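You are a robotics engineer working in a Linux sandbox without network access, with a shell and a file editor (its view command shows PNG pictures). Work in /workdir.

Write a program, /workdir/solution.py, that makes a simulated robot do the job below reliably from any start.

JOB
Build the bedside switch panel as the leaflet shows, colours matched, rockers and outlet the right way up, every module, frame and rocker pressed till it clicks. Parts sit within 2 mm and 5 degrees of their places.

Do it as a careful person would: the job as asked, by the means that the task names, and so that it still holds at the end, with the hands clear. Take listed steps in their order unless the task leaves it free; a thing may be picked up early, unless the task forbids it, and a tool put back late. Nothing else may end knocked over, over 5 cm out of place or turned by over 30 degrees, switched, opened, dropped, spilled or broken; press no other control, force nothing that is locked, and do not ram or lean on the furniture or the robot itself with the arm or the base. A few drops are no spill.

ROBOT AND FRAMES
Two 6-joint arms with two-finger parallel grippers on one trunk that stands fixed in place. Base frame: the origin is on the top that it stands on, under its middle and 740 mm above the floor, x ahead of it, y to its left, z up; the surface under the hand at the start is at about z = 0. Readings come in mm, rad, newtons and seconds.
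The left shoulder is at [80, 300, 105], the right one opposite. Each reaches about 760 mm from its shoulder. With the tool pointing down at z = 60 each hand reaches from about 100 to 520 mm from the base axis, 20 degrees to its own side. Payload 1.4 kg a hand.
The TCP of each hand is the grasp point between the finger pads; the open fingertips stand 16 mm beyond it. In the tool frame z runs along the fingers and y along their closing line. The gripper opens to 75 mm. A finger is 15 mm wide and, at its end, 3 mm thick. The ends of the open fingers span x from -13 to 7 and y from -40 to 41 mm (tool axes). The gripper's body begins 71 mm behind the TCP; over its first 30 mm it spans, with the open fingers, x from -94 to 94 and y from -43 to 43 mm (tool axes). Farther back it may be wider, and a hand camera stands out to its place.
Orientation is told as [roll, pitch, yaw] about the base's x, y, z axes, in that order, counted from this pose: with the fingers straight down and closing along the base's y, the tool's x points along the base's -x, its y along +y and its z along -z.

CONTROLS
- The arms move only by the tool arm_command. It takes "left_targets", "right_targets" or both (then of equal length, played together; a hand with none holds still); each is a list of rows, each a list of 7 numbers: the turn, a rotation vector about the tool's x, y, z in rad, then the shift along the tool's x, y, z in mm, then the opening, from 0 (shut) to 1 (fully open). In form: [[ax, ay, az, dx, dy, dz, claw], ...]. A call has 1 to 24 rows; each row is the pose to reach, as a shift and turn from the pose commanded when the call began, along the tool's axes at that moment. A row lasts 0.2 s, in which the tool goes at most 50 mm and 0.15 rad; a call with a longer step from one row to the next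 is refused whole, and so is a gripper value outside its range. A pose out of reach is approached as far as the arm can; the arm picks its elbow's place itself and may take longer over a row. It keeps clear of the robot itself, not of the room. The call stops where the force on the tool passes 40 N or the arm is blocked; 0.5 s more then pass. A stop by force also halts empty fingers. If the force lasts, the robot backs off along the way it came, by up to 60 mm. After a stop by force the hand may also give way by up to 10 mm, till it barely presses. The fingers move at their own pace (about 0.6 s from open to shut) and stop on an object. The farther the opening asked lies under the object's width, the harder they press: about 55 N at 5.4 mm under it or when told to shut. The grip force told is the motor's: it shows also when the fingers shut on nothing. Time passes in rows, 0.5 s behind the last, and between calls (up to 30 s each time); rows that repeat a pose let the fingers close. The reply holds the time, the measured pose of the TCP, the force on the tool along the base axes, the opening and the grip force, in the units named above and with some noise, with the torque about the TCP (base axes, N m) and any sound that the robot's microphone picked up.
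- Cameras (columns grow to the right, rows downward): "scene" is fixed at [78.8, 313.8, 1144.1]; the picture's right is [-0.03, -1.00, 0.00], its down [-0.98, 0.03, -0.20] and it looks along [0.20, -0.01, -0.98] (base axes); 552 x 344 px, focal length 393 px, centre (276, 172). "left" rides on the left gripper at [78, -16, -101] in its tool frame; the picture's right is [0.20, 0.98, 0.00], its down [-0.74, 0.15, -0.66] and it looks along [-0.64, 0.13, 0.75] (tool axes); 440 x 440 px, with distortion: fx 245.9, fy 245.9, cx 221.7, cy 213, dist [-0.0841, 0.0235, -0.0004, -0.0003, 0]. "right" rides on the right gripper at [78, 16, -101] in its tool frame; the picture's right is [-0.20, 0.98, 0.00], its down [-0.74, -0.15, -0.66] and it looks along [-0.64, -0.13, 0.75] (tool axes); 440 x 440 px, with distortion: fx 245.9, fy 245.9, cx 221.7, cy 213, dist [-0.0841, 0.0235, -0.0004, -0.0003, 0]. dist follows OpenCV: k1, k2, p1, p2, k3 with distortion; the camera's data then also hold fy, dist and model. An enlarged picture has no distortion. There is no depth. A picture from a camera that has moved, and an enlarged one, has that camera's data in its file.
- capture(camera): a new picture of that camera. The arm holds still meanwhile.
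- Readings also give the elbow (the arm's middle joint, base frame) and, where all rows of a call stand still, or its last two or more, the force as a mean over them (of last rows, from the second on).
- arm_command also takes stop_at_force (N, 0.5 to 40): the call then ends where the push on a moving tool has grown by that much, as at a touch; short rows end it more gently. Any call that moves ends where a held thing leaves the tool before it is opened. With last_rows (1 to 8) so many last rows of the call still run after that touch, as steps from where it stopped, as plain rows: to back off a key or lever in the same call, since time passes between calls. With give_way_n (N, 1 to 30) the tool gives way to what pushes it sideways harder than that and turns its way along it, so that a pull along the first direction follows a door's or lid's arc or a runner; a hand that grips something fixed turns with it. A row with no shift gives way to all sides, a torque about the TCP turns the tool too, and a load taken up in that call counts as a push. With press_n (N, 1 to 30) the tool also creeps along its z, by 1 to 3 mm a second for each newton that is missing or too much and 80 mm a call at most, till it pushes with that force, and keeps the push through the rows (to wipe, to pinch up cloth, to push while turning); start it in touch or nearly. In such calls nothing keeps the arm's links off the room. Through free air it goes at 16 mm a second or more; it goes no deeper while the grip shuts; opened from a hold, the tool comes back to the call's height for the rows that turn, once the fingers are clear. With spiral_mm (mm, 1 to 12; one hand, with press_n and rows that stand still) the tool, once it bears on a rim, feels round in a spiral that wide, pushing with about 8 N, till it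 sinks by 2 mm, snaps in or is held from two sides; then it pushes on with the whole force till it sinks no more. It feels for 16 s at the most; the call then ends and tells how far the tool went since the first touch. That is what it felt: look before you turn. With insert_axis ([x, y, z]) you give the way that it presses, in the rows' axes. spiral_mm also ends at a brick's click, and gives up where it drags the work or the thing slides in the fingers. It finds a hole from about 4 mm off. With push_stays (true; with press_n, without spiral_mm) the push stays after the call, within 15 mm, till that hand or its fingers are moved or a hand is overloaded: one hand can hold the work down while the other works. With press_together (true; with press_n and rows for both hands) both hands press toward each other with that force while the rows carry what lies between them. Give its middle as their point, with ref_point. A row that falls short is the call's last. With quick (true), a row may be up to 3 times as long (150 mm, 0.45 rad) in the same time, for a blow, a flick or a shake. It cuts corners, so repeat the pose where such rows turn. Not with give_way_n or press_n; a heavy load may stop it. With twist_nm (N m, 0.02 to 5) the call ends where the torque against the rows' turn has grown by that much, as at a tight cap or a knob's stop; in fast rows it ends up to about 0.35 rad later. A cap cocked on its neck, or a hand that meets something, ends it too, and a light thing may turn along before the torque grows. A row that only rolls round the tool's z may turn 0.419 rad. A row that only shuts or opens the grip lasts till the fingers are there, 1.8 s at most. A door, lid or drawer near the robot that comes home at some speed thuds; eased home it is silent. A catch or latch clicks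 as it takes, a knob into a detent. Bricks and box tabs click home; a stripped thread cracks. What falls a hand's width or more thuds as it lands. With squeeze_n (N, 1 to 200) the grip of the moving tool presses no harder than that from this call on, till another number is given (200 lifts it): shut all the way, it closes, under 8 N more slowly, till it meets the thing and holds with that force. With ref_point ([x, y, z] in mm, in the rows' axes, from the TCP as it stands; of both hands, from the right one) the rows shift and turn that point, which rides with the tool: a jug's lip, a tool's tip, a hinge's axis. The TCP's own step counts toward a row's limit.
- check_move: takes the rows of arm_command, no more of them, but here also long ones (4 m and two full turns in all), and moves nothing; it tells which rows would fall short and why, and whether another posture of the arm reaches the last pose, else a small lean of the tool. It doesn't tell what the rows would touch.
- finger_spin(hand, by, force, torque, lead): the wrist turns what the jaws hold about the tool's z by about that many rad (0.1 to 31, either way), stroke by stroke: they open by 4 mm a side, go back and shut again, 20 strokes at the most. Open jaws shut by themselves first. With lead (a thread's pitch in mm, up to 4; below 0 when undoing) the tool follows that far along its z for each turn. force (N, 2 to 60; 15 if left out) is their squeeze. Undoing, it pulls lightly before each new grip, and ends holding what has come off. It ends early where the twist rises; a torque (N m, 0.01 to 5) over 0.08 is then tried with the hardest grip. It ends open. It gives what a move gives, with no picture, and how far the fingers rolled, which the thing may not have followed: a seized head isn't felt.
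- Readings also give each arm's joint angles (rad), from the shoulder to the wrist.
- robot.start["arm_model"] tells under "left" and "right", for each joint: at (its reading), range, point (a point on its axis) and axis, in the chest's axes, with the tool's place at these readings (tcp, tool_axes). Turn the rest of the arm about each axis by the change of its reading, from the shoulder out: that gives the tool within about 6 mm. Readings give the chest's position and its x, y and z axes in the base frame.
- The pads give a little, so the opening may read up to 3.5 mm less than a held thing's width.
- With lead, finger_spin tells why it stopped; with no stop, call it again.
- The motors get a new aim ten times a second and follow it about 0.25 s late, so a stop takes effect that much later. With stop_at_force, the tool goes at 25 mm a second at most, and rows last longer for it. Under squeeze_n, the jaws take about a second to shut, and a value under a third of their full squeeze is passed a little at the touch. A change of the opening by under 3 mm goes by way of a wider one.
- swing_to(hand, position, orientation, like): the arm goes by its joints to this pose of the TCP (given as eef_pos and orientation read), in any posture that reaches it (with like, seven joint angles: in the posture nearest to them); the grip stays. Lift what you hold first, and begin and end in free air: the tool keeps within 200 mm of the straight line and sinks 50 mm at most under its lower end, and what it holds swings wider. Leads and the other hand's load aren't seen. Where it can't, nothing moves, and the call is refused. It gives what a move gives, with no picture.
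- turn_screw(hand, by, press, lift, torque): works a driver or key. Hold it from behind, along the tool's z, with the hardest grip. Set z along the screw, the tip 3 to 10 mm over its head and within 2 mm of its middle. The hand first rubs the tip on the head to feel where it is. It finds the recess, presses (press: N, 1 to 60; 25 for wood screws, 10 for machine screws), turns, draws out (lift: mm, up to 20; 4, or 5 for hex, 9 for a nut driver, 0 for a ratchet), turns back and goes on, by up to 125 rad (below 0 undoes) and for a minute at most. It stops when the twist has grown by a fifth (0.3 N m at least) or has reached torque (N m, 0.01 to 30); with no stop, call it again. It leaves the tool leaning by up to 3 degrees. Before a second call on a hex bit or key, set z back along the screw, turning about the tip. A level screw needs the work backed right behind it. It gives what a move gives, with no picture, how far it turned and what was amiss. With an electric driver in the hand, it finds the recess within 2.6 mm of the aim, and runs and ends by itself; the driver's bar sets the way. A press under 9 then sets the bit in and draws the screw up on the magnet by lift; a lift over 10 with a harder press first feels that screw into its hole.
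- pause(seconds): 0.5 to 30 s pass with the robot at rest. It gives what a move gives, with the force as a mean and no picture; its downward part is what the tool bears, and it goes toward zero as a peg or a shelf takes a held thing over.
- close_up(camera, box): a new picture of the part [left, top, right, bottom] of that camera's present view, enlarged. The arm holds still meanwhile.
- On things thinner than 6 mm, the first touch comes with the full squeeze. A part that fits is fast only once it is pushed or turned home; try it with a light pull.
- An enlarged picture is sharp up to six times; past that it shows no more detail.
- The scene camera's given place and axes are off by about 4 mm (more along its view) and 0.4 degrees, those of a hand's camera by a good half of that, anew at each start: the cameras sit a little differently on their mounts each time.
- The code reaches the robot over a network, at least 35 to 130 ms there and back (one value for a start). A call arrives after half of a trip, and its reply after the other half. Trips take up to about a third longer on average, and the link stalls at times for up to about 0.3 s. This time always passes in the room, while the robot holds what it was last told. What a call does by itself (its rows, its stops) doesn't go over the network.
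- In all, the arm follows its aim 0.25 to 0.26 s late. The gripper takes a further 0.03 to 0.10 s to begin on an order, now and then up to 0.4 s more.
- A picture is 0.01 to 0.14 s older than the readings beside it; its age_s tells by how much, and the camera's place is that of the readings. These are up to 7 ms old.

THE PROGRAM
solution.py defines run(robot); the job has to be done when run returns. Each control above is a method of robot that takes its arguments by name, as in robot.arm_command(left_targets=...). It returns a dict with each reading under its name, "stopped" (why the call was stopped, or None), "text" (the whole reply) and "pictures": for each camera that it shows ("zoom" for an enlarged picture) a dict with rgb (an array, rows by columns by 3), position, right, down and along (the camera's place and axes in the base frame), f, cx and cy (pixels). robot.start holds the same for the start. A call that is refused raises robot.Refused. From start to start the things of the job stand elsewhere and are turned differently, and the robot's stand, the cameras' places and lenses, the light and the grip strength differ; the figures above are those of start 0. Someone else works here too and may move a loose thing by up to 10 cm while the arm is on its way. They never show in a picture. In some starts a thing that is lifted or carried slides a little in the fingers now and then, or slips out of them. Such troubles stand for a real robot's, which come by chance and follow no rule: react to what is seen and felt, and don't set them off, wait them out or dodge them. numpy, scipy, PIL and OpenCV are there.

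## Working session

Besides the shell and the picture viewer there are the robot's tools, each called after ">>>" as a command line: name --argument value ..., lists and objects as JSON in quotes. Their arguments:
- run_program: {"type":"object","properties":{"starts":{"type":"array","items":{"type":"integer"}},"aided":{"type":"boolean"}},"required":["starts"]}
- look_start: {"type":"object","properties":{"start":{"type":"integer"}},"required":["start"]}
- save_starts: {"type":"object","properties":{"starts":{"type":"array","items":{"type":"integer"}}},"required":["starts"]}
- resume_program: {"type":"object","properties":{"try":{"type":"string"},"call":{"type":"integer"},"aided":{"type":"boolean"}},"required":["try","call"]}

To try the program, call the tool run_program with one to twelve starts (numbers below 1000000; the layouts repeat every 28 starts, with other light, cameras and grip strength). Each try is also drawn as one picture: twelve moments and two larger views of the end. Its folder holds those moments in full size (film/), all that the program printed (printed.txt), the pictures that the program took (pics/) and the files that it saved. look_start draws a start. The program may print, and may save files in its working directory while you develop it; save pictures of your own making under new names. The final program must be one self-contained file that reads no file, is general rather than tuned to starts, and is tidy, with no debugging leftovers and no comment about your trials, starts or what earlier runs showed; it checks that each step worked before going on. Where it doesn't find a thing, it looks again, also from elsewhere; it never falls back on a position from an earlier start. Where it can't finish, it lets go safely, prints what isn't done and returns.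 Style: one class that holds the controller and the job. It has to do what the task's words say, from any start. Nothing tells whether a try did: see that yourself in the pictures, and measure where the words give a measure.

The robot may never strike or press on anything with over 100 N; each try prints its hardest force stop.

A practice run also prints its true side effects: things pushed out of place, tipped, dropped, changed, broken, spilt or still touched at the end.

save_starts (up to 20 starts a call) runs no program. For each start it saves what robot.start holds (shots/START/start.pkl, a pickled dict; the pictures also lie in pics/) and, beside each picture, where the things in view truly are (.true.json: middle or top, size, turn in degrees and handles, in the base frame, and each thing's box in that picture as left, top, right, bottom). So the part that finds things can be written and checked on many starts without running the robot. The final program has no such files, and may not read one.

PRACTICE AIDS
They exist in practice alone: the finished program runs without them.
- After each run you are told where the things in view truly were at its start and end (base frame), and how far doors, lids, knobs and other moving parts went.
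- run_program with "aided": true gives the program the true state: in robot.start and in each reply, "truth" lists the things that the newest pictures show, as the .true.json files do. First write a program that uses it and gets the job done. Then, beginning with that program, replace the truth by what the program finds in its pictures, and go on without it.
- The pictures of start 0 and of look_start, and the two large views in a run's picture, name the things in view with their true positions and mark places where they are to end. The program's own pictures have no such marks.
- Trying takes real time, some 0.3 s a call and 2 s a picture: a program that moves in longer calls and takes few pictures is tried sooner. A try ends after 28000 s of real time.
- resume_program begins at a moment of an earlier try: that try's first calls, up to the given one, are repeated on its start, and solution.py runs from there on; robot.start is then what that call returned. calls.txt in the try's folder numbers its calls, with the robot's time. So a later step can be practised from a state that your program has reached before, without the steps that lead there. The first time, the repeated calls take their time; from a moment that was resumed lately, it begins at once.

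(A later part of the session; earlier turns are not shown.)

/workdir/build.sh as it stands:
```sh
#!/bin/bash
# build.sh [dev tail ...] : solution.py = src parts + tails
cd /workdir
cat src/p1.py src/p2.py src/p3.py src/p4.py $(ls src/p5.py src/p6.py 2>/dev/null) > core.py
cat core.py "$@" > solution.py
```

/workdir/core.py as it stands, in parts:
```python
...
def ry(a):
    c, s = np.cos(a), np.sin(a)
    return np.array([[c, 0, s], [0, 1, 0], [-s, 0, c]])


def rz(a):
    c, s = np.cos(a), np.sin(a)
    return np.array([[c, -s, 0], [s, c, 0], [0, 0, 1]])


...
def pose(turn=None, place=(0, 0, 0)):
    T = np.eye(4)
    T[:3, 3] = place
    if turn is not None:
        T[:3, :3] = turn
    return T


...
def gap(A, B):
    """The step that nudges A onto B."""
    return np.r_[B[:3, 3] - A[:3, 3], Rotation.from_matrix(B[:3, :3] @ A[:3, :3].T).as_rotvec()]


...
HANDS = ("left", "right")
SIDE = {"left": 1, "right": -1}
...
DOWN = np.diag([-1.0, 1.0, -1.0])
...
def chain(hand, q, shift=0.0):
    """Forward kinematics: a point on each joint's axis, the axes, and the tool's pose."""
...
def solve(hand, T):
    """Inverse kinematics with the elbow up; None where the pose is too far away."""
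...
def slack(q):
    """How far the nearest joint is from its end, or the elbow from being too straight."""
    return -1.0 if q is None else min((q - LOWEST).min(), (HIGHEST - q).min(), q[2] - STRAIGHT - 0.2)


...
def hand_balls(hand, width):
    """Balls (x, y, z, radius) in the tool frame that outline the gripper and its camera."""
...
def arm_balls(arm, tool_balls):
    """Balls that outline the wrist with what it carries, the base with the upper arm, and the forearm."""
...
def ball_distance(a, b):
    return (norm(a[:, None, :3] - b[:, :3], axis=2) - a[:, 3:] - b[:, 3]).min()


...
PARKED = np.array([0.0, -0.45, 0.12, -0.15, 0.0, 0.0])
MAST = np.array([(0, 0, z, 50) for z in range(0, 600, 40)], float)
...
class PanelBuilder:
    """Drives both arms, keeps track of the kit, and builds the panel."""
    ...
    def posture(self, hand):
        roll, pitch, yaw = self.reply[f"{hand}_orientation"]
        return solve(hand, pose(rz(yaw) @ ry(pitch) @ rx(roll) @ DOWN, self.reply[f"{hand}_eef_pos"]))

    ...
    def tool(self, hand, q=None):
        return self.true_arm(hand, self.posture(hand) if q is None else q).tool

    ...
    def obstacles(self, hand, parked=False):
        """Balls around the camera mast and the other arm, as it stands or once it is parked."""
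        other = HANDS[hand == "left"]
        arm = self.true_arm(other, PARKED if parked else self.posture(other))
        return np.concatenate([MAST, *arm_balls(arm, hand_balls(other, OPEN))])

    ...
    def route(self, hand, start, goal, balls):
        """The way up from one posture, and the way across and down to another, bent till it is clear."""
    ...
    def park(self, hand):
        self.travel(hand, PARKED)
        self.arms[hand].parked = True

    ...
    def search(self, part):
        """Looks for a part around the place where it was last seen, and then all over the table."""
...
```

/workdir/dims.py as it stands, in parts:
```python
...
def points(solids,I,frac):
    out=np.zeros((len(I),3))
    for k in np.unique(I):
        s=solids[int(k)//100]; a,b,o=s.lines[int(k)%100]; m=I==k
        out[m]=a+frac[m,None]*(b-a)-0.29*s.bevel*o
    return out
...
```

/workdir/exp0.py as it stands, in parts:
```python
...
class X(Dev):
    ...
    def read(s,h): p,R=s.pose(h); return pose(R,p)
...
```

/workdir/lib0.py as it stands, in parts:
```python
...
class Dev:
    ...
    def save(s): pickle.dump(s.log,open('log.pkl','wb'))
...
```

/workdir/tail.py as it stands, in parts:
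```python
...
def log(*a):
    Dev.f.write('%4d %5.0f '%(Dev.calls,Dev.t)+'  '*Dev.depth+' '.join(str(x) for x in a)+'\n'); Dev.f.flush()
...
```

View /workdir/runs/023_start48/film.png

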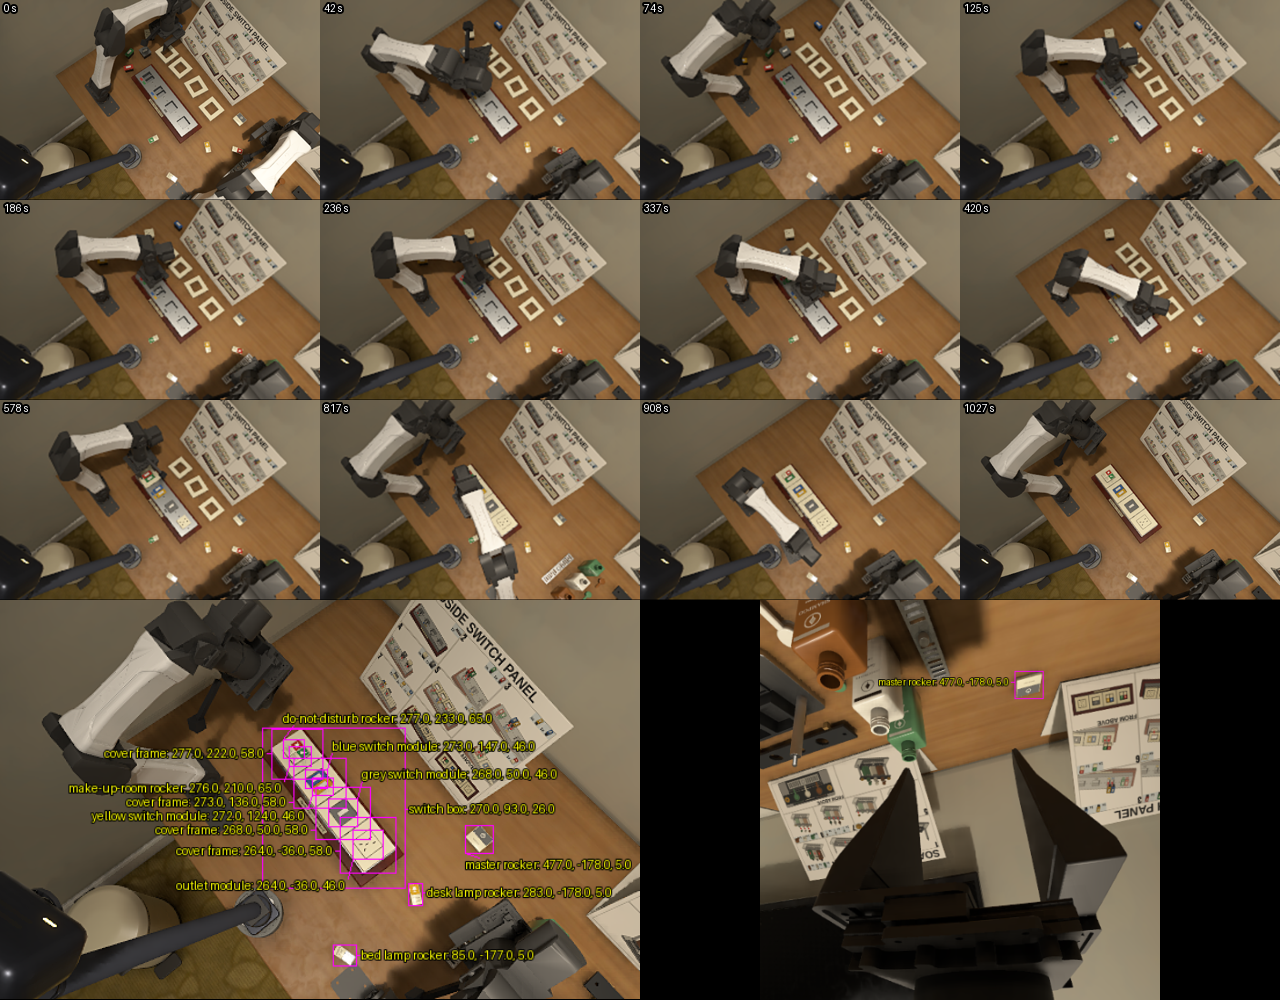

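```bash
cd /workdir && cat > x3.py <<'E'

import pickle,re,time
def run(robot):
    b=PanelBuilder(robot); b.limits=Record(left=2000.,right=-2000.,far=2000.)
    b.state[:]=0
    for h in HANDS: b.park(h)
    rnd=np.random.default_rng(int(abs(robot.start['left_eef_pos'][0])*10)); out=[]; t0=time.time()
    def parts(hand,q,balls):
        wrist,upper,fore=arm_balls(chain(hand,q),balls); o=b.obstacles(hand)
        return np.array([ball_distance(wrist,upper),ball_distance(np.r_[wrist,upper,fore],MAST),ball_distance(np.r_[wrist,upper,fore],o[len(MAST):])])
    n=0
    while n<700:
        hand=HANDS[n%2]; cat=(n//2)%3; w=int(rnd.choice([0,43,64,75])); balls=hand_balls(hand,w)
        for _ in range(3000):
            R=Rotation.from_rotvec(np.r_[rnd.normal(0,.35,2),0]).as_matrix()@rz(rnd.uniform(-np.pi,np.pi))@DOWN
            q=solve(hand,pose(R,(rnd.uniform(40,420),SIDE[hand]*rnd.uniform(-350,520),rnd.choice([rnd.uniform(15,60),rnd.uniform(15,260)]))))
            if slack(q)<.05: continue
            d=parts(hand,q,balls)
            if -35<d[cat]<-8 and np.delete(d,cat).min()>10: break
        else: n+=1; continue
        for _ in range(400):
            s=q+rnd.normal(0,1,6)*[.2,.2,.2,.2,.2,.3]
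            if slack(s)>.05 and parts(hand,s,balls).min()>42 and chain(hand,s).tool[2,3]>15: break
        else: continue
        try: up,on=b.route(hand,PARKED,s,balls)
        except RuntimeError: continue
        way=np.array(up+on); way=way[np.unique(np.linspace(0,len(way)-1,9).round().astype(int))]
        path=[*way,*np.linspace(s,q,16)[1:]]
        start=inv(chain(hand,b.arms[hand].command).tool)
        steps=[gap(np.eye(4),start@chain(hand,p).tool) for p in path]
        n+=1
        try: r=robot.check_move(**{hand+'_targets':[np.r_[st[3:],st[:3],w/75].tolist() for st in steps]})
        except robot.Refused as e: print('refused',e); continue
        out.append(dict(hand=hand,cat=cat,w=w,path=np.array(path),nway=len(way),text=r['text'],other=b.posture(HANDS[hand=='left'])))
        if n<4: print({k:v for k,v in r.items() if k!='pictures'})
    pickle.dump(out,open('oracle.pkl','wb')); print(len(out),time.time()-t0)
E
./build.sh x3.py
```

```text
(no output)
```

>>> run_program --starts '[48,39]' --aided true

```text
start 48: the program ran to its end; ended at 401 s after 701 calls; force stops 0; side effects: none; picture: runs/024_start48/film.png
truly, at the start (base frame, mm): switch box middle [270.0, 93.0, 26.0], turned -93.0 degrees; red switch module middle [240.0, 329.0, 18.0], turned -115.0 degrees; do-not-disturb rocker middle [373.0, -268.0, 5.0], turned -149.0 degrees; green switch module middle [291.0, 389.0, 18.0], turned -78.0 degrees; make-up-room rocker middle [123.0, -5.0, 5.0], turned 77.0 degrees; blue switch module middle [575.0, 361.0, 18.0], turned 0.0 degrees; bed lamp rocker middle [85.0, -177.0, 5.0], turned -163.0 degrees; desk lamp rocker middle [283.0, -178.0, 5.0], turned -31.0 degrees; grey switch module middle [354.0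, 348.0, 18.0], turned -94.0 degrees; master rocker middle [477.0, -178.0, 5.0], turned -91.0 degrees; outlet module middle [430.0, 411.0, 18.0], turned -119.0 degrees; cover frame middle [437.0, 282.0, 6.0], turned -90.0 degrees; cover frame middle [436.0, 180.0, 6.0], turned -90.0 degrees; cover frame middle [430.0, 61.0, 6.0], turned -101.0 degrees; cover frame middle [412.0, -63.0, 6.0], turned -92.0 degrees; body wash bottle middle [412.0, -395.0, 65.0], turned -90.0 degrees
truly, at the end (base frame, mm): switch box middle [270.0, 93.0, 26.0], turned -93.0 degrees; red switch module middle [240.0, 329.0, 18.0], turned -115.0 degrees; do-not-disturb rocker middle [373.0, -268.0, 5.0], turned -149.0 degrees; green switch module middle [291.0, 389.0, 18.0], turned -78.0 degrees; make-up-room rocker middle [123.0, -5.0, 5.0], turned 77.0 degrees; blue switch module middle [575.0, 361.0, 18.0], turned 0.0 degrees; bed lamp rocker middle [85.0, -177.0, 5.0], turned -163.0 degrees; yellow switch module middle [165.0, 435.0, 18.0], turned 57.0 degrees; desk lamp rocker middle [283.0, -178.0, 5.0], turned -31.0 degrees; grey switch module middle [354.0, 348.0, 18.0], turned -94.0 degrees; master rocker middle [477.0, -178.0, 5.0], turned -91.0 degrees; outlet module middle [430.0, 411.0, 18.0], turned -119.0 degrees; cover frame middle [437.0, 282.0, 6.0], turned -90.0 degrees; cover frame middle [436.0, 180.0, 6.0], turned -90.0 degrees; cover frame middle [430.0, 61.0, 6.0], turned -101.0 degrees; cover frame middle [412.0, -63.0, 6.0], turned -92.0 degrees
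w 23, 24 (row 23: the arm would meet the robot's body; short by 7.0 mm and 0.035 rad; no clear posture reaches the last pose from here; it does with the tool turned by [-0.209, 0.14, 0.07] rad about the base axes)", 'truth': [{'name': 'switch box', 'centre': [270.0, 93.0, 26.0], 'size': [380.0, 120.0, 52.0], 'yaw': -93.0, 'tilt': 0, 'foot_top_z': [0.0, 52.0]}, {'name': 'red switch module', 'centre': [240.0, 329.0, 18.0], 'size': [22.0, 45.0, 36.0], 'yaw': -115.0, 'tilt': 0, 'foot_top_z': [0.0, 36.0]}, {'name': 'do-not-disturb rocker', 'centre': [373.0, -268.0, 5.0], 'size': [22.0, 44.0, 10.0], 'yaw': -149.0, 'tilt': 0, 'foot_top_z': [0.0, 10.0]}, {'name': 'green switch module', 'centre': [291.0, 389.0, 18.0], 'size': [22.0, 45.0, 36.0], 'yaw': -78.0, 'tilt': 0, 'foot_top_z': [0.0, 36.0]}, {'name': 'make-up-room rocker', 'centre': [123.0, -5.0, 5.0], 'size': [22.0, 44.0, 10.0], 'yaw': 77.0, 'tilt': 0, 'foot_top_z': [0.0, 10.0]}, {'name': 'blue switch module', 'centre': [575.0, 361.0, 18.0], 'size': [22.0, 45.0, 36.0], 'yaw': 0.0, 'tilt': 0, 'foot_top_z': [0.0, 36.0]}, {'name': 'bed lamp rocker', 'centre': [85.0, -177.0, 5.0], 'size': [22.0, 44.0, 10.0], 'yaw': -163.0, 'tilt': 0, 'foot_top_z': [0.0, 10.0]}, {'name': 'desk lamp rocker', 'centre': [283.0, -178.0, 5.0], 'size': [22.0, 44.0, 10.0], 'yaw': -31.0, 'tilt': 0, 'foot_top_z': [0.0, 10.0]}, {'name': 'grey switch module', 'centre': [354.0, 348.0, 18.0], 'size': [45.0, 45.0, 36.0], 'yaw': -94.0, 'tilt': 0, 'foot_top_z': [0.0, 36.0]}, {'name': 'master rocker', 'centre': [477.0, -178.0, 5.0], 'size': [45.0, 44.0, 10.0], 'yaw': -91.0, 'tilt': 0, 'foot_top_z': [0.0, 10.0]}, {'name': 'outlet module', 'centre': [430.0, 411.0, 18.0], 'size': [45.0, 45.0, 37.0], 'yaw': -119.0, 'tilt': 0, 'foot_top_z': [0.0, 37.0]}, {'name': 'cover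 frame', 'centre': [437.0, 282.0, 6.0], 'size': [84.0, 84.0, 12.0], 'yaw': -90.0, 'tilt': 0, 'foot_top_z': [0.0, 12.0]}, {'name': 'cover frame', 'centre': [436.0, 180.0, 6.0], 'size': [84.0, 84.0, 12.0], 'yaw': -90.0, 'tilt': 0, 'foot_top_z': [0.0, 12.0]}, {'name': 'cover frame', 'centre': [430.0, 61.0, 6.0], 'size': [84.0, 84.0, 12.0], 'yaw': -101.0, 'tilt': 0, 'foot_top_z': [0.0, 12.0]}, {'name': 'cover frame', 'centre': [412.0, -63.0, 6.0], 'size': [84.0, 84.0, 12.0], 'yaw': -92.0, 'tilt': 0, 'foot_top_z': [0.0, 12.0]}, {'name': 'shampoo bottle', 'centre': [252.0, -395.0, 65.0], 'size': [48.0, 48.0, 130.0], 'yaw': -90.0, 'tilt': 0, 'foot_top_z': [0.0, 130.0]}]}
697 951.5124361515045

start 39: the program ran to its end; ended at 419 s after 702 calls; force stops 0; side effects: none; picture: runs/024_start39/film.png
truly, at the start (base frame, mm): switch box middle [294.0, 302.0, 26.0], turned -90.0 degrees; red switch module middle [82.0, 455.0, 18.0], turned 169.0 degrees; do-not-disturb rocker middle [221.0, -62.0, 5.0], turned 9.0 degrees; green switch module middle [347.0, 584.0, 18.0], turned -15.0 degrees; make-up-room rocker middle [171.0, 101.0, 5.0], turned 126.0 degrees; blue switch module middle [483.0, 569.0, 18.0], turned -28.0 degrees; bed lamp rocker middle [288.0, -4.0, 5.0], turned 152.0 degrees; yellow switch module middle [293.0, 566.0, 18.0], turned 6.0 degrees; desk lamp rocker middle [242.0, 67.0, 5.0], turned -128.0 degrees; grey switch module middle [206.0, 584.0, 18.0], turned 29.0 degrees; master rocker middle [423.0, -27.0, 5.0], turned -114.0 degrees; outlet module middle [343.0, 679.0, 18.0], turned -95.0 degrees; cover frame middle [480.0, 479.0, 6.0], turned -90.0 degrees; cover frame middle [434.0, 377.0, 6.0], turned -88.0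 degrees; cover frame middle [450.0, 243.0, 6.0], turned 94.0 degrees; cover frame middle [443.0, 131.0, 6.0], turned -86.0 degrees
truly, at the end (base frame, mm): switch box middle [294.0, 302.0, 26.0], turned -90.0 degrees; do-not-disturb rocker middle [221.0, -62.0, 5.0], turned 9.0 degrees; green switch module middle [347.0, 584.0, 18.0], turned -15.0 degrees; make-up-room rocker middle [171.0, 101.0, 5.0], turned 126.0 degrees; blue switch module middle [483.0, 569.0, 18.0], turned -28.0 degrees; bed lamp rocker middle [288.0, -4.0, 5.0], turned 152.0 degrees; yellow switch module middle [293.0, 566.0, 18.0], turned 6.0 degrees; desk lamp rocker middle [242.0, 67.0, 5.0], turned -128.0 degrees; grey switch module middle [206.0, 584.0, 18.0], turned 29.0 degrees; master rocker middle [423.0, -27.0, 5.0], turned -114.0 degrees; outlet module middle [343.0, 679.0, 18.0], turned -95.0 degrees; cover frame middle [480.0, 479.0, 6.0], turned -90.0 degrees; cover frame middle [434.0, 377.0, 6.0], turned -88.0 degrees; cover frame middle [450.0, 243.0, 6.0], turned 94.0 degrees; cover frame middle [443.0, 131.0, 6.0], turned -86.0 degrees; shampoo bottle middle [252.0, -195.0, 65.0], turned -90.0 degrees
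row 22, 23, 24 (row 22: the arm would meet the robot's body; short by 15.0 mm and 0.052 rad; no clear posture reaches the last pose from here; it does with the tool turned by [0.122, 0.227, 0.0] rad about the base axes)", 'truth': [{'name': 'switch box', 'centre': [294.0, 302.0, 26.0], 'size': [380.0, 120.0, 52.0], 'yaw': -90.0, 'tilt': 0, 'foot_top_z': [0.0, 52.0]}, {'name': 'red switch module', 'centre': [82.0, 455.0, 18.0], 'size': [22.0, 45.0, 36.0], 'yaw': 169.0, 'tilt': 0, 'foot_top_z': [0.0, 36.0]}, {'name': 'do-not-disturb rocker', 'centre': [221.0, -62.0, 5.0], 'size': [22.0, 44.0, 10.0], 'yaw': 9.0, 'tilt': 0, 'foot_top_z': [0.0, 10.0]}, {'name': 'green switch module', 'centre': [347.0, 584.0, 18.0], 'size': [22.0, 45.0, 36.0], 'yaw': -15.0, 'tilt': 0, 'foot_top_z': [0.0, 36.0]}, {'name': 'make-up-room rocker', 'centre': [171.0, 101.0, 5.0], 'size': [22.0, 44.0, 10.0], 'yaw': 126.0, 'tilt': 0, 'foot_top_z': [0.0, 10.0]}, {'name': 'blue switch module', 'centre': [483.0, 569.0, 18.0], 'size': [22.0, 45.0, 36.0], 'yaw': -28.0, 'tilt': 0, 'foot_top_z': [0.0, 36.0]}, {'name': 'bed lamp rocker', 'centre': [288.0, -4.0, 5.0], 'size': [22.0, 44.0, 10.0], 'yaw': 152.0, 'tilt': 0, 'foot_top_z': [0.0, 10.0]}, {'name': 'yellow switch module', 'centre': [293.0, 566.0, 18.0], 'size': [22.0, 45.0, 36.0], 'yaw': 6.0, 'tilt': 0, 'foot_top_z': [0.0, 36.0]}, {'name': 'desk lamp rocker', 'centre': [242.0, 67.0, 5.0], 'size': [22.0, 44.0, 10.0], 'yaw': -128.0, 'tilt': 0, 'foot_top_z': [0.0, 10.0]}, {'name': 'grey switch module', 'centre': [206.0, 584.0, 18.0], 'size': [45.0, 45.0, 36.0], 'yaw': 29.0, 'tilt': 0, 'foot_top_z': [0.0, 36.0]}, {'name': 'master rocker', 'centre': [423.0, -27.0, 5.0], 'size': [45.0, 44.0, 10.0], 'yaw': -114.0, 'tilt': 0, 'foot_top_z': [0.0, 10.0]}, {'name':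 'outlet module', 'centre': [343.0, 679.0, 18.0], 'size': [45.0, 45.0, 37.0], 'yaw': -95.0, 'tilt': 0, 'foot_top_z': [0.0, 37.0]}, {'name': 'cover frame', 'centre': [480.0, 479.0, 6.0], 'size': [84.0, 84.0, 12.0], 'yaw': -90.0, 'tilt': 0, 'foot_top_z': [0.0, 12.0]}, {'name': 'cover frame', 'centre': [434.0, 377.0, 6.0], 'size': [84.0, 84.0, 12.0], 'yaw': -88.0, 'tilt': 0, 'foot_top_z': [0.0, 12.0]}, {'name': 'cover frame', 'centre': [450.0, 243.0, 6.0], 'size': [84.0, 84.0, 12.0], 'yaw': 94.0, 'tilt': 0, 'foot_top_z': [0.0, 12.0]}, {'name': 'cover frame', 'centre': [443.0, 131.0, 6.0], 'size': [84.0, 84.0, 12.0], 'yaw': -86.0, 'tilt': 0, 'foot_top_z': [0.0, 12.0]}]}
698 953.3514170646667
```

```bash
cd /workdir && export OMP_NUM_THREADS=1 && cat > o1.py <<'E'
from dev import *
import re,collections
D=[]
for s in (48,39):
    for d in pickle.load(open(f'runs/024_start{s}/oracle.pkl','rb')):
        m=re.search(r'\(row (\d+): ([^;)]*)',d['text']); d['s']=s
        d['fail']=int(m[1])-1 if m else None; d['why']=m[2] if m else None; D.append(d)
def groups(hand,q,w,other):
    wrist,upper,fore=arm_balls(chain(hand,q),hand_balls(hand,w)); oh=HANDS[hand=='left']
    ow,ou,of=arm_balls(chain(oh,other),hand_balls(oh,75))
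    nb=len(hand_balls(hand,w))
    mine=dict(finger=wrist[:nb-17],slide=wrist[nb-17:nb-3],body=wrist[nb-3:nb-2],cam=wrist[nb-2:nb],motor=wrist[nb:nb+6],wr=wrist[nb+6:],upper=upper[4:],fore=fore)
    obs=dict(base=upper[:4],shoulder=upper[4:5],upper=upper[5:],mast=MAST,obase=ou[:5],oupper=ou[5:],ofore=of,owrist=ow)
    return {(a,b):ball_distance(mine[a],obs[b]) for a in mine for b in obs if not (a in('upper','fore') and b in('base','shoulder','upper'))}
if __name__=='__main__':
    print(D[0]['text'][:400]); print(collections.Counter((d['s'],d['cat'],d['why'],d['fail'] is not None and d['fail']<d['nway']) for d in D))
    S=collections.defaultdict(list)
    for d in D:
        if d['fail'] is None: q=d['path'][-1]
        else: q=d['path'][d['fail']]
        g=groups(d['hand'],q,d['w'],d['other']); k=min(g,key=g.get)
        S[k,d['why'],d['s']].append(g[k])
    for k in sorted(S,key=str): print(k,len(S[k]),np.percentile(S[k],[0,10,50,90,100]).round())
E
python3 o1.py
```

```text
left hand would fall short: row 21, 22 (row 21: the arm would meet the robot's body; short by 13.0 mm and 0.035 rad; no clear posture reaches the last pose from here)
Counter({(39, 0, "the arm would meet the robot's body", False): 190, (48, 0, "the arm would meet the robot's body", False): 180, (48, 2, 'the arm would meet the other arm', False): 179, (39, 2, 'the arm would meet the other arm', False): 172, (39, 1, None, False): 147, (48, 1, None, False): 125, (48, 1, "the arm would meet the robot's body", False): 88, (39, 1, "the arm would meet the robot's body", False): 65, (48, 0, None, False): 46, (39, 0, None, False): 36, (39, 2, "the arm would meet the robot's body", False): 28, (48, 2, "the arm would meet the robot's body", False): 23, (39, 2, None, False): 23, (48, 2, None, False): 20, (39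, 1, 'joint 6 at its end (1 is at the shoulder', False): 11, (48, 1, 'joint 6 at its end (1 is at the shoulder', False): 8, (48, 1, 'joint 4 at its end (1 is at the shoulder', True): 7, (48, 2, 'the arm would meet the other arm', True): 5, (48, 0, 'joint 4 at its end (1 is at the shoulder', True): 5, (39, 1, 'joint 4 at its end (1 is at the shoulder', True): 4, (48, 1, 'joint 4 at its end (1 is at the shoulder', False): 3, (39, 0, 'joint 6 at its end (1 is at the shoulder', True): 3, (39, 2, 'the arm would meet the other arm', True): 3, (39, 1, 'joint 4 at its end (1 is at the shoulder', False): 3, (48, 0, 'joint 6 at its end (1 is at the shoulder', True): 2, (39, 2, "the arm can't take that pose from this posture", False): 2, (39, 1, 'the arm would meet the other arm', False): 2, (48, 1, 'joint 4, 6 at its end (1 is at the shoulder', False): 1, (48, 0, 'joint 4 at its end (1 is at the shoulder', False): 1, (48, 2, "the arm can't take that pose from this posture", False): 1, (48, 1, 'joint 6 at its end (1 is at the shoulder', True): 1, (48, 1, 'the arm would meet the other arm', False): 1, (48, 2, "the arm would meet the robot's body", True): 1, (39, 1, "the arm would meet the robot's body", True): 1, (39, 2, 'joint 6 at its end (1 is at the shoulder', True): 1, (39, 0, 'joint 4, 6 at its end (1 is at the shoulder', True): 1, (39, 2, 'joint 4 at its end (1 is at the shoulder', True): 1, (39, 0, 'joint 6 at its end (1 is at the shoulder', False): 1, (39, 0, 'joint 1 at its end (1 is at the shoulder', False): 1, (39, 0, 'joint 4 at its end (1 is at the shoulder', True): 1, (39, 0, 'joint 4 at its end (1 is at the shoulder', False): 1, (39, 1, 'joint 4, 6 at its end (1 is at the shoulder', True): 1})
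(('body', 'owrist'), 'the arm would meet the other arm', 39) 1 [-14. -14. -14. -14. -14.]
(('body', 'shoulder'), "the arm would meet the robot's body", 39) 2 [-18. -14.  -2.  11.  14.]
(('body', 'shoulder'), "the arm would meet the robot's body", 48) 5 [-18. -14.  -5.   9.  11.]
(('body', 'shoulder'), None, 48) 1 [-11. -11. -11. -11. -11.]
(('cam', 'base'), "the arm would meet the robot's body", 39) 1 [-10. -10. -10. -10. -10.]
(('cam', 'base'), None, 48) 1 [-18. -18. -18. -18. -18.]
(('cam', 'mast'), "the arm would meet the robot's body", 39) 16 [-59. -52. -32. -22.   2.]
(('cam', 'mast'), "the arm would meet the robot's body", 48) 21 [-66. -42. -25. -14.  -7.]
(('cam', 'mast'), 'joint 4 at its end (1 is at the shoulder', 48) 1 [60. 60. 60. 60. 60.]
(('cam', 'mast'), None, 39) 47 [-35. -29. -19. -12.  -8.]
(('cam', 'mast'), None, 48) 51 [-35. -30. -20. -10.  -8.]
(('cam', 'obase'), "the arm would meet the robot's body", 39) 1 [8. 8. 8. 8. 8.]
(('cam', 'obase'), 'the arm would meet the other arm', 39) 12 [-28. -27. -19.  -7.  -3.]
(('cam', 'obase'), 'the arm would meet the other arm', 48) 18 [-32. -27. -21.  -1.  10.]
(('cam', 'obase'), None, 39) 11 [-24. -16. -14. -10.  -9.]
(('cam', 'obase'), None, 48) 11 [-22. -19. -14.  -9.  -8.]
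(('cam', 'oupper'), "the arm would meet the robot's body", 39) 1 [-12. -12. -12. -12. -12.]
(('cam', 'oupper'), "the arm would meet the robot's body", 48) 1 [-5. -5. -5. -5. -5.]
(('cam', 'oupper'), 'the arm would meet the other arm', 39) 2 [-15. -15. -13. -12. -12.]
(('cam', 'oupper'), 'the arm would meet the other arm', 48) 3 [-13. -13. -11.  -9.  -9.]
(('cam', 'oupper'), None, 48) 1 [-8. -8. -8. -8. -8.]
(('cam', 'owrist'), None, 39) 1 [-11. -11. -11. -11. -11.]
(('cam', 'shoulder'), "the arm would meet the robot's body", 39) 68 [-28. -24. -16.   0.  30.]
(('cam', 'shoulder'), "the arm would meet the robot's body", 48) 59 [-31. -25. -17.  -7.  28.]
(('cam', 'shoulder'), None, 39) 23 [-21. -20. -14. -11. -10.]
(('cam', 'shoulder'), None, 48) 22 [-22. -18. -13.  -9.  -8.]
(('cam', 'upper'), "the arm would meet the robot's body", 39) 11 [-20. -20. -12.   3.  35.]
(('cam', 'upper'), "the arm would meet the robot's body", 48) 14 [-21. -19. -13. -11.  -9.]
(('cam', 'upper'), None, 39) 4 [-17. -15.  -9.  -8.  -8.]
(('cam', 'upper'), None, 48) 7 [-15. -15. -11.  -9.  -9.]
(('finger', 'mast'), "the arm would meet the robot's body", 39) 6 [-20. -12.  -2.  15.  30.]
(('finger', 'mast'), "the arm would meet the robot's body", 48) 3 [-9. -8. -4.  2.  3.]
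(('finger', 'mast'), 'joint 4 at its end (1 is at the shoulder', 48) 2 [ 35.  41.  68.  94. 100.]
(('finger', 'mast'), 'joint 4, 6 at its end (1 is at the shoulder', 39) 1 [42. 42. 42. 42. 42.]
(('finger', 'mast'), None, 39) 3 [-14. -13.  -8.  -8.  -8.]
(('finger', 'mast'), None, 48) 1 [-13. -13. -13. -13. -13.]
(('finger', 'obase'), "the arm would meet the robot's body", 39) 7 [-14. -14.  -5.   9.  14.]
(('finger', 'obase'), "the arm would meet the robot's body", 48) 5 [-14. -11.  -5.   4.   8.]
(('finger', 'obase'), 'the arm would meet the other arm', 39) 12 [-28. -25.  -7.   7.  16.]
(('finger', 'obase'), 'the arm would meet the other arm', 48) 12 [-24. -18. -11.  -7.  -5.]
(('finger', 'obase'), None, 39) 1 [-10. -10. -10. -10. -10.]
(('finger', 'oupper'), 'the arm would meet the other arm', 39) 1 [-12. -12. -12. -12. -12.]
(('finger', 'owrist'), 'the arm would meet the other arm', 39) 2 [-2. -2. -2. -1. -1.]
(('finger', 'shoulder'), "the arm would meet the robot's body", 39) 16 [-20. -19. -14.   9.  46.]
(('finger', 'shoulder'), "the arm would meet the robot's body", 48) 13 [-23. -21.  -5.  25.  33.]
(('finger', 'shoulder'), 'joint 4, 6 at its end (1 is at the shoulder', 39) 1 [53. 53. 53. 53. 53.]
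(('finger', 'shoulder'), None, 39) 3 [-15. -14. -11.  -9.  -9.]
(('finger', 'shoulder'), None, 48) 5 [-15. -13. -11.  -9.  -9.]
(('fore', 'mast'), "the arm would meet the robot's body", 39) 14 [-32. -29. -17. -10.   8.]
(('fore', 'mast'), "the arm would meet the robot's body", 48) 15 [-31. -27. -12.   0.   7.]
(('fore', 'mast'), 'joint 4 at its end (1 is at the shoulder', 39) 2 [45. 45. 46. 46. 47.]
(('fore', 'mast'), 'joint 4 at its end (1 is at the shoulder', 48) 4 [10. 16. 36. 49. 51.]
(('fore', 'mast'), 'joint 4, 6 at its end (1 is at the shoulder', 48) 1 [20. 20. 20. 20. 20.]
(('fore', 'mast'), 'joint 6 at its end (1 is at the shoulder', 39) 5 [10. 18. 30. 36. 37.]
(('fore', 'mast'), 'joint 6 at its end (1 is at the shoulder', 48) 3 [ 9. 11. 17. 46. 53.]
(('fore', 'mast'), 'the arm would meet the other arm', 39) 2 [-11.  -9.   1.  10.  12.]
(('fore', 'mast'), None, 39) 36 [-35. -32. -21. -13. -10.]
(('fore', 'mast'), None, 48) 16 [-35. -33. -18. -10. -10.]
(('motor', 'mast'), "the arm would meet the robot's body", 39) 2 [-10.  -9.  -4.   1.   2.]
(('motor', 'mast'), "the arm would meet the robot's body", 48) 3 [-26. -23. -11. -10. -10.]
(('motor', 'mast'), 'joint 4 at its end (1 is at the shoulder', 39) 3 [21. 26. 45. 47. 47.]
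(('motor', 'mast'), 'joint 4 at its end (1 is at the shoulder', 48) 3 [42. 42. 42. 58. 62.]
(('motor', 'mast'), 'joint 6 at its end (1 is at the shoulder', 39) 2 [-30. -27. -12.   3.   7.]
(('motor', 'mast'), 'joint 6 at its end (1 is at the shoulder', 48) 1 [-7. -7. -7. -7. -7.]
(('motor', 'mast'), None, 39) 13 [-35. -33. -26. -14. -12.]
(('motor', 'mast'), None, 48) 12 [-31. -30. -22. -18. -11.]
(('motor', 'obase'), 'the arm would meet the other arm', 48) 1 [-20. -20. -20. -20. -20.]
(('motor', 'obase'), None, 39) 2 [-11. -11. -10.  -9.  -8.]
(('motor', 'obase'), None, 48) 1 [-13. -13. -13. -13. -13.]
(('motor', 'owrist'), "the arm can't take that pose from this posture", 48) 1 [17. 17. 17. 17. 17.]
(('motor', 'owrist'), "the arm would meet the robot's body", 48) 1 [37. 37. 37. 37. 37.]
(('motor', 'owrist'), 'joint 4 at its end (1 is at the shoulder', 48) 1 [40. 40. 40. 40. 40.]
(('motor', 'owrist'), 'joint 6 at its end (1 is at the shoulder', 39) 2 [33. 36. 46. 55. 58.]
(('motor', 'owrist'), 'the arm would meet the other arm', 39) 117 [-15.  -6.  -0.   4.  11.]
(('motor', 'owrist'), 'the arm would meet the other arm', 48) 123 [-13.  -7.  -1.   3.  23.]
(('slide', 'mast'), "the arm would meet the robot's body", 39) 21 [-25. -22. -12.  -1.   9.]
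(('slide', 'mast'), "the arm would meet the robot's body", 48) 43 [-43. -23. -13.   6.  19.]
(('slide', 'mast'), 'joint 4 at its end (1 is at the shoulder', 39) 2 [-8. -6.  4. 14. 16.]
(('slide', 'mast'), 'joint 4 at its end (1 is at the shoulder', 48) 2 [56. 56. 56. 56. 56.]
(('slide', 'mast'), 'joint 6 at its end (1 is at the shoulder', 39) 3 [20. 24. 39. 40. 40.]
(('slide', 'mast'), 'joint 6 at its end (1 is at the shoulder', 48) 3 [ 6.  9. 24. 31. 33.]
(('slide', 'mast'), None, 39) 27 [-34. -29. -16.  -9.  -8.]
(('slide', 'mast'), None, 48) 30 [-33. -29. -19.  -9.  -9.]
(('slide', 'obase'), "the arm can't take that pose from this posture", 39) 2 [-17. -15.  -8.  -2.   0.]
(('slide', 'obase'), "the arm would meet the robot's body", 39) 19 [-26. -14.  -2.   9.  11.]
(('slide', 'obase'), "the arm would meet the robot's body", 48) 16 [-22. -17.  -1.  31.  39.]
(('slide', 'obase'), 'the arm would meet the other arm', 39) 14 [-24. -19. -12.  -3.  21.]
(('slide', 'obase'), 'the arm would meet the other arm', 48) 13 [-19. -17. -15.  -7.   2.]
(('slide', 'obase'), None, 39) 6 [-14. -14.  -9.  -9.  -9.]
(('slide', 'obase'), None, 48) 3 [-16. -16. -14. -10.  -9.]
(('slide', 'owrist'), 'the arm would meet the other arm', 39) 5 [-19. -14.  -5.  -2.  -2.]
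(('slide', 'owrist'), 'the arm would meet the other arm', 48) 3 [-9. -8. -6. -5. -5.]
(('slide', 'owrist'), None, 39) 2 [-23. -22. -18. -14. -13.]
(('slide', 'owrist'), None, 48) 4 [-20. -16.  -9.  -9.  -8.]
(('slide', 'shoulder'), "the arm would meet the robot's body", 39) 87 [-18. -15.  -7.  17.  35.]
(('slide', 'shoulder'), "the arm would meet the robot's body", 48) 84 [-23. -19.  -4.   7.  38.]
(('slide', 'shoulder'), 'joint 1 at its end (1 is at the shoulder', 39) 1 [10. 10. 10. 10. 10.]
(('slide', 'shoulder'), 'joint 4 at its end (1 is at the shoulder', 39) 1 [52. 52. 52. 52. 52.]
(('slide', 'shoulder'), 'joint 4 at its end (1 is at the shoulder', 48) 2 [78. 78. 80. 81. 82.]
(('slide', 'shoulder'), 'joint 6 at its end (1 is at the shoulder', 39) 4 [42. 43. 51. 67. 71.]
(('slide', 'shoulder'), 'joint 6 at its end (1 is at the shoulder', 48) 2 [ 61.  66.  85. 103. 108.]
(('slide', 'shoulder'), None, 39) 5 [-12. -11. -10.  -9.  -8.]
(('slide', 'shoulder'), None, 48) 9 [-13. -13. -11.  -9.  -9.]
(('slide', 'upper'), 'joint 4 at its end (1 is at the shoulder', 39) 1 [88. 88. 88. 88. 88.]
(('upper', 'mast'), 'joint 4 at its end (1 is at the shoulder', 39) 1 [39. 39. 39. 39. 39.]
(('upper', 'mast'), 'joint 4 at its end (1 is at the shoulder', 48) 1 [70. 70. 70. 70. 70.]
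(('wr', 'mast'), "the arm would meet the robot's body", 39) 7 [-29. -24. -15.   2.   3.]
(('wr', 'mast'), "the arm would meet the robot's body", 48) 4 [-17. -15.  -9.  -5.  -4.]
(('wr', 'mast'), 'joint 6 at its end (1 is at the shoulder', 48) 2 [ 9. 15. 38. 60. 66.]
(('wr', 'mast'), None, 39) 21 [-34. -32. -23. -12. -11.]
(('wr', 'mast'), None, 48) 15 [-35. -33. -16. -11. -10.]
(('wr', 'obase'), 'the arm would meet the other arm', 48) 1 [-24. -24. -24. -24. -24.]
(('wr', 'owrist'), 'the arm would meet the other arm', 39) 9 [-7. -4. -1.  4.  4.]
(('wr', 'owrist'), 'the arm would meet the other arm', 48) 11 [-7. -7. -5.  1.  5.]
(('wr', 'shoulder'), "the arm would meet the robot's body", 39) 5 [-19. -17.   0.  15.  23.]
(('wr', 'shoulder'), "the arm would meet the robot's body", 48) 5 [-11. -11.  -2.  12.  13.]
(('wr', 'shoulder'), None, 39) 1 [-8. -8. -8. -8. -8.]
(('wr', 'shoulder'), None, 48) 1 [-12. -12. -12. -12. -12.]
```

```bash
cd /workdir && export OMP_NUM_THREADS=1 && cat > o2.py <<'E'
from o1 import *
from scipy.optimize import least_squares
# samples mirrored to the left hand's frame are kept per hand; frames precomputed
rows=[]
for d in D:
    f=d['fail']
    if f is not None and 'meet' not in d['why']: 
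        if f>d['nway']: rows.append((d,d['path'][f-1],0,''))
        continue
    if f is None: rows.append((d,d['path'][-1],0,''))
    elif f>d['nway']:
        m=re.search(r'short by (\S+) mm',d['text']); 
        rows.append((d,d['path'][f-1]*.7+d['path'][f]*.3,1,d['why']))
def frames(hand,q):
    a=chain(hand,q); yaw=rz(q[0]); R=[yaw]+[yaw@ry(x) for x in np.cumsum(q[1:4])]
    F=[pose(R[0],a.points[0]),pose(R[1],a.points[1]),pose(R[2],a.points[2]),pose(R[3],a.points[4]),a.tool]
    return np.array(F)
M=np.diag([1,-1,1,1.])
def mirrored(hand,F): return F if hand=='left' else M@F@M
F=np.array([mirrored(d['hand'],frames(d['hand'],q)) for d,q,_,_ in rows]); O=np.array([mirrored(d['hand'],frames(HANDS[d['hand']=='left'],d['other'])) for d,q,_,_ in rows])
W=np.array([d['w'] for d,*_ in rows],float); hit=np.array([r[2] for r in rows]); why=np.array(['other' in r[3] for r in rows])
if __name__=='__main__':
    import matplotlib; matplotlib.use('Agg'); import matplotlib.pyplot as P
E
python3 -c "import matplotlib; print(matplotlib.__version__)"; python3 -c "import torch" ; python3 -c "import jax"; python3 -c "import numba"; python3 -c "import mujoco"
```

```text
Traceback (most recent call last):
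  File "<string>", line 1, in <module>
    import matplotlib; print(matplotlib.__version__)
    ^^^^^^^^^^^^^^^^^
ModuleNotFoundError: No module named 'matplotlib'
Traceback (most recent call last):
  File "<string>", line 1, in <module>
    import torch
ModuleNotFoundError: No module named 'torch'
Traceback (most recent call last):
  File "<string>", line 1, in <module>
    import jax
ModuleNotFoundError: No module named 'jax'
Traceback (most recent call last):
  File "<string>", line 1, in <module>
    import numba
ModuleNotFoundError: No module named 'numba'
```

```bash
cd /workdir && export OMP_NUM_THREADS=1 && sed -i '/^if __name__/,$d' o2.py && cat > o3.py <<'E'
from o2 import *
# left-hand convention; balls: name -> (frame, x, y, z, r, kind) kind: 1 = pair at +-(w/2+y), 2 = pair at +-y, 0 single
B=dict(tip=(4,0,2,10,4,1),f1=(4,-8,4,-12,8,1),f1b=(4,-22,5,-22,6,1),f2=(4,-42,12,-40,8,1),f3=(4,0,12,-40,8,1),s0=(4,-83,16,-54,11,1),s1=(4,-42,16,-54,11,1),s2=(4,0,16,-54,11,1),
 r0=(4,-83,35,-72,11,2),r1=(4,-40,35,-72,11,2),r2=(4,0,35,-72,11,2),body=(4,-44,0,-105,34,0),cam=(4,88,-16,-106,20,0),rod=(4,45,-8,-115,8,0),
 m0=(3,0,0,0,34,0),m1=(3,55,0,0,34,0),m2=(3,80,0,0,25,0),m3=(3,0,0,74,34,0),
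 a1=(2,100,0,25,34,0),a2=(2,140,0,35,34,0),a3=(2,175,0,43,34,0),a4=(2,210,0,51,34,0))
OB=dict(plate=(0,0,36,100,20),base=(42,75),sh=(20,0,0,62),up=(42,),pole=(30,),foot=(50,20))
names=list(B); x0=np.r_[np.concatenate([B[n][1:5] for n in names]),np.concatenate(list(OB.values())),np.zeros(2)].astype(float)
def unpack(x):
    b=x[:4*len(names)].reshape(-1,4); o={}; i=4*len(names)
    for k,v in OB.items(): o[k]=x[i:i+len(v)]; i+=len(v)
    return b,o,x[i:]
def balls(b,F,W,flip=1):
    C=[];R=[];N=[]
    for n,(x,y,z,r) in zip(names,b):
        k=B[n][5]; T=F[:,B[n][0]]
        for yy in ([W/2+y,-W/2-y] if k==1 else [y,-y] if k==2 else [y*flip]):
            C.append(T[:,:3,3]+T[:,:3,0]*x+T[:,:3,2]*z+T[:,:3,1]*np.reshape(yy,(-1,1))); R.append(r); N.append(n)
    return np.stack(C,1),np.array(R),N
def seg(C,a,b):
    a=a[:,None];d=b[:,None]-a; t=np.clip(((C-a)*d).sum(-1)/(d*d).sum(-1),0,1); return norm(C-a-t[...,None]*d,axis=-1)
def sdf(a): return norm(np.maximum(a,0),axis=-1)+np.minimum(a.max(-1),0)
def cyl(C,c,r,h): return sdf(np.stack([norm(C[...,:2]-c,axis=-1)-r,C[...,2]-h],-1))
def dists(x):
    b,o,m=unpack(x); C,R,N=balls(b,F,W); fore=np.array([n[0]=='a' for n in N]); out={}
    for tag,G,s in (('',F,1),('o',O,-1)):
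        c=np.array([60,300*s]); p=o['plate']
        out[tag+'plate']=sdf(np.concatenate([abs(C[...,:2]-c-[p[0],p[1]*s])-p[2:4],C[...,2:]-p[4]],-1))-R
        out[tag+'base']=cyl(C,c,*o['base'])-R
        out[tag+'sh']=norm(C-(G[:,0,:3,3]+G[:,0,:3,:3]@(o['sh'][:3]*[1,0,1]))[:,None],axis=-1)-R-o['sh'][3]+(m[0] if tag else 0)
        out[tag+'up']=seg(C,G[:,1,:3,3],G[:,2,:3,3])-R-o['up'][0]+(m[0] if tag else 0)
    for k in ('plate','base','sh','up'): out[k][:,fore]=500
    out['pole']=cyl(C,0,o['pole'][0],2000)-R; out['foot']=cyl(C,0,*o['foot'])-R
    C2,R2,_=balls(b,O,np.full(len(W),75.),-1)
    out['oarm']=(norm(C[:,:,None]-C2[:,None],axis=-1)-R2).min(-1)-R+m[1]
    return out,N
def res(x,soft=1.):
    out,N=dists(x); A=np.concatenate(list(out.values()),1); lo=A.min(1); d=lo-soft*np.log(np.exp(-(A-lo[:,None])/soft).sum(1))
    return np.r_[np.where(hit,d,np.minimum(d,0)),(x-x0)*.12]
if __name__=='__main__':
    x=x0.copy()
    for soft in (4,1.5):
        x=least_squares(res,x,loss='soft_l1',f_scale=2,diff_step=None,max_nfev=25,args=(soft,)).x
    b,o,m=unpack(x); np.save('o3.npy',x)
    for n,v in zip(names,b): print(n,B[n][1:5],v.round())
    print({k:v.round() for k,v in o.items()},m)
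    r=res(x,.3)[:len(hit)]; out,N=dists(x); K=list(out); A=np.stack([out[k].min(1) for k in K]); k=A.argmin(0)
    for i,n in enumerate(K):
        if (k==i).any(): print(n,(k==i).sum(),(hit[k==i]).sum(),why[k==i].sum(),np.percentile(r[k==i],[0,5,25,50,75,95,100]).round())
E
time python3 o3.py
```

```text
Still running in the background as job /tmp/bash_jobs.1000/52dec5d0fe87 (pid 4252).
```

```bash
cd /workdir && cat /tmp/bash_jobs.1000/52dec5d0fe87/stdout; kill -- -$(cat /tmp/bash_jobs.1000/52dec5d0fe87/pid) 2>/dev/null; export OMP_NUM_THREADS=1; python3 - <<'E'
s=open('o2.py').read()
s=s.replace("def frames(","rows=[r for r in rows if min((g:=groups(r[0]['hand'],r[1],r[0]['w'],r[0]['other'])),key=g.get)[1] not in ('owrist','ofore')]\ndef frames(")
open('o2.py','w').write(s)
s=open('o3.py').read()
s=s.replace("    C2,R2,_=balls(b,O,np.full(len(W),75.),-1)\n    out['oarm']=(norm(C[:,:,None]-C2[:,None],axis=-1)-R2).min(-1)-R+m[1]\n","")
s=s.replace("max_nfev=25","max_nfev=15")
open('o3.py','w').write(s)
E
time timeout 550 python3 o3.py
```

```text
tip (0, 2, 10, 4) [  8.  34.  17. -11.]
f1 (-8, 4, -12, 8) [ 15.  -2.   9. -10.]
f1b (-22, 5, -22, 6) [-11.  13.  11.  -2.]
f2 (-42, 12, -40, 8) [-44.  20. -21.   2.]
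f3 (0, 12, -40, 8) [ 30.  25. -15. -20.]
s0 (-83, 16, -54, 11) [-94.  17. -53.   2.]
s1 (-42, 16, -54, 11) [-40.  15. -58.   9.]
s2 (0, 16, -54, 11) [ -3.  14. -56.   6.]
r0 (-83, 35, -72, 11) [-89.  62. -66.   3.]
r1 (-40, 35, -72, 11) [-57.  41. -65.  22.]
r2 (0, 35, -72, 11) [ -7.  45. -59.  20.]
body (-44, 0, -105, 34) [-54.  -1. -96.  33.]
cam (88, -16, -106, 20) [  89.  -19. -113.   11.]
rod (45, -8, -115, 8) [  39.   -9. -112.   -3.]
m0 (0, 0, 0, 34) [-4.  8. -2. 31.]
m1 (55, 0, 0, 34) [53.  6.  0. 27.]
m2 (80, 0, 0, 25) [ 78. -13. -16.   9.]
m3 (0, 0, 74, 34) [-3.  3. 79. 29.]
a1 (100, 0, 25, 34) [102.   4.  33.  30.]
a2 (140, 0, 35, 34) [140.   5.  34.  29.]
a3 (175, 0, 43, 34) [177.   3.  43.  31.]
a4 (210, 0, 51, 34) [210.   2.  52.  33.]
{'plate': array([  1.,  -1.,  36., 113.,  64.]), 'base': array([37., 75.]), 'sh': array([11.,  0., -0., 58.]), 'up': array([44.]), 'pole': array([24.]), 'foot': array([57., 58.])} [-0.04  0.  ]
plate 121 110 0 [-14.  -7.  -2.   0.   3.   9.  24.]
sh 272 208 0 [-14.  -5.  -2.   0.   2.   5.  14.]
up 73 55 0 [-11.  -8.  -1.   0.   3.   7.  10.]
oplate 60 50 2 [-12.  -9.  -2.   0.   4.  13.  22.]
osh 120 87 73 [-10.  -6.  -2.   0.   3.  19.  33.]
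oup 20 15 14 [-18. -10.  -2.  -0.   2.  24.  32.]
pole 303 64 0 [-29.  -9.   0.   0.   0.  10.  28.]
foot 114 73 0 [-13.  -7.  -1.   0.   2.  10.  27.]
real	3m20.069s
user	2m49.546s
sys	0m19.494s
```

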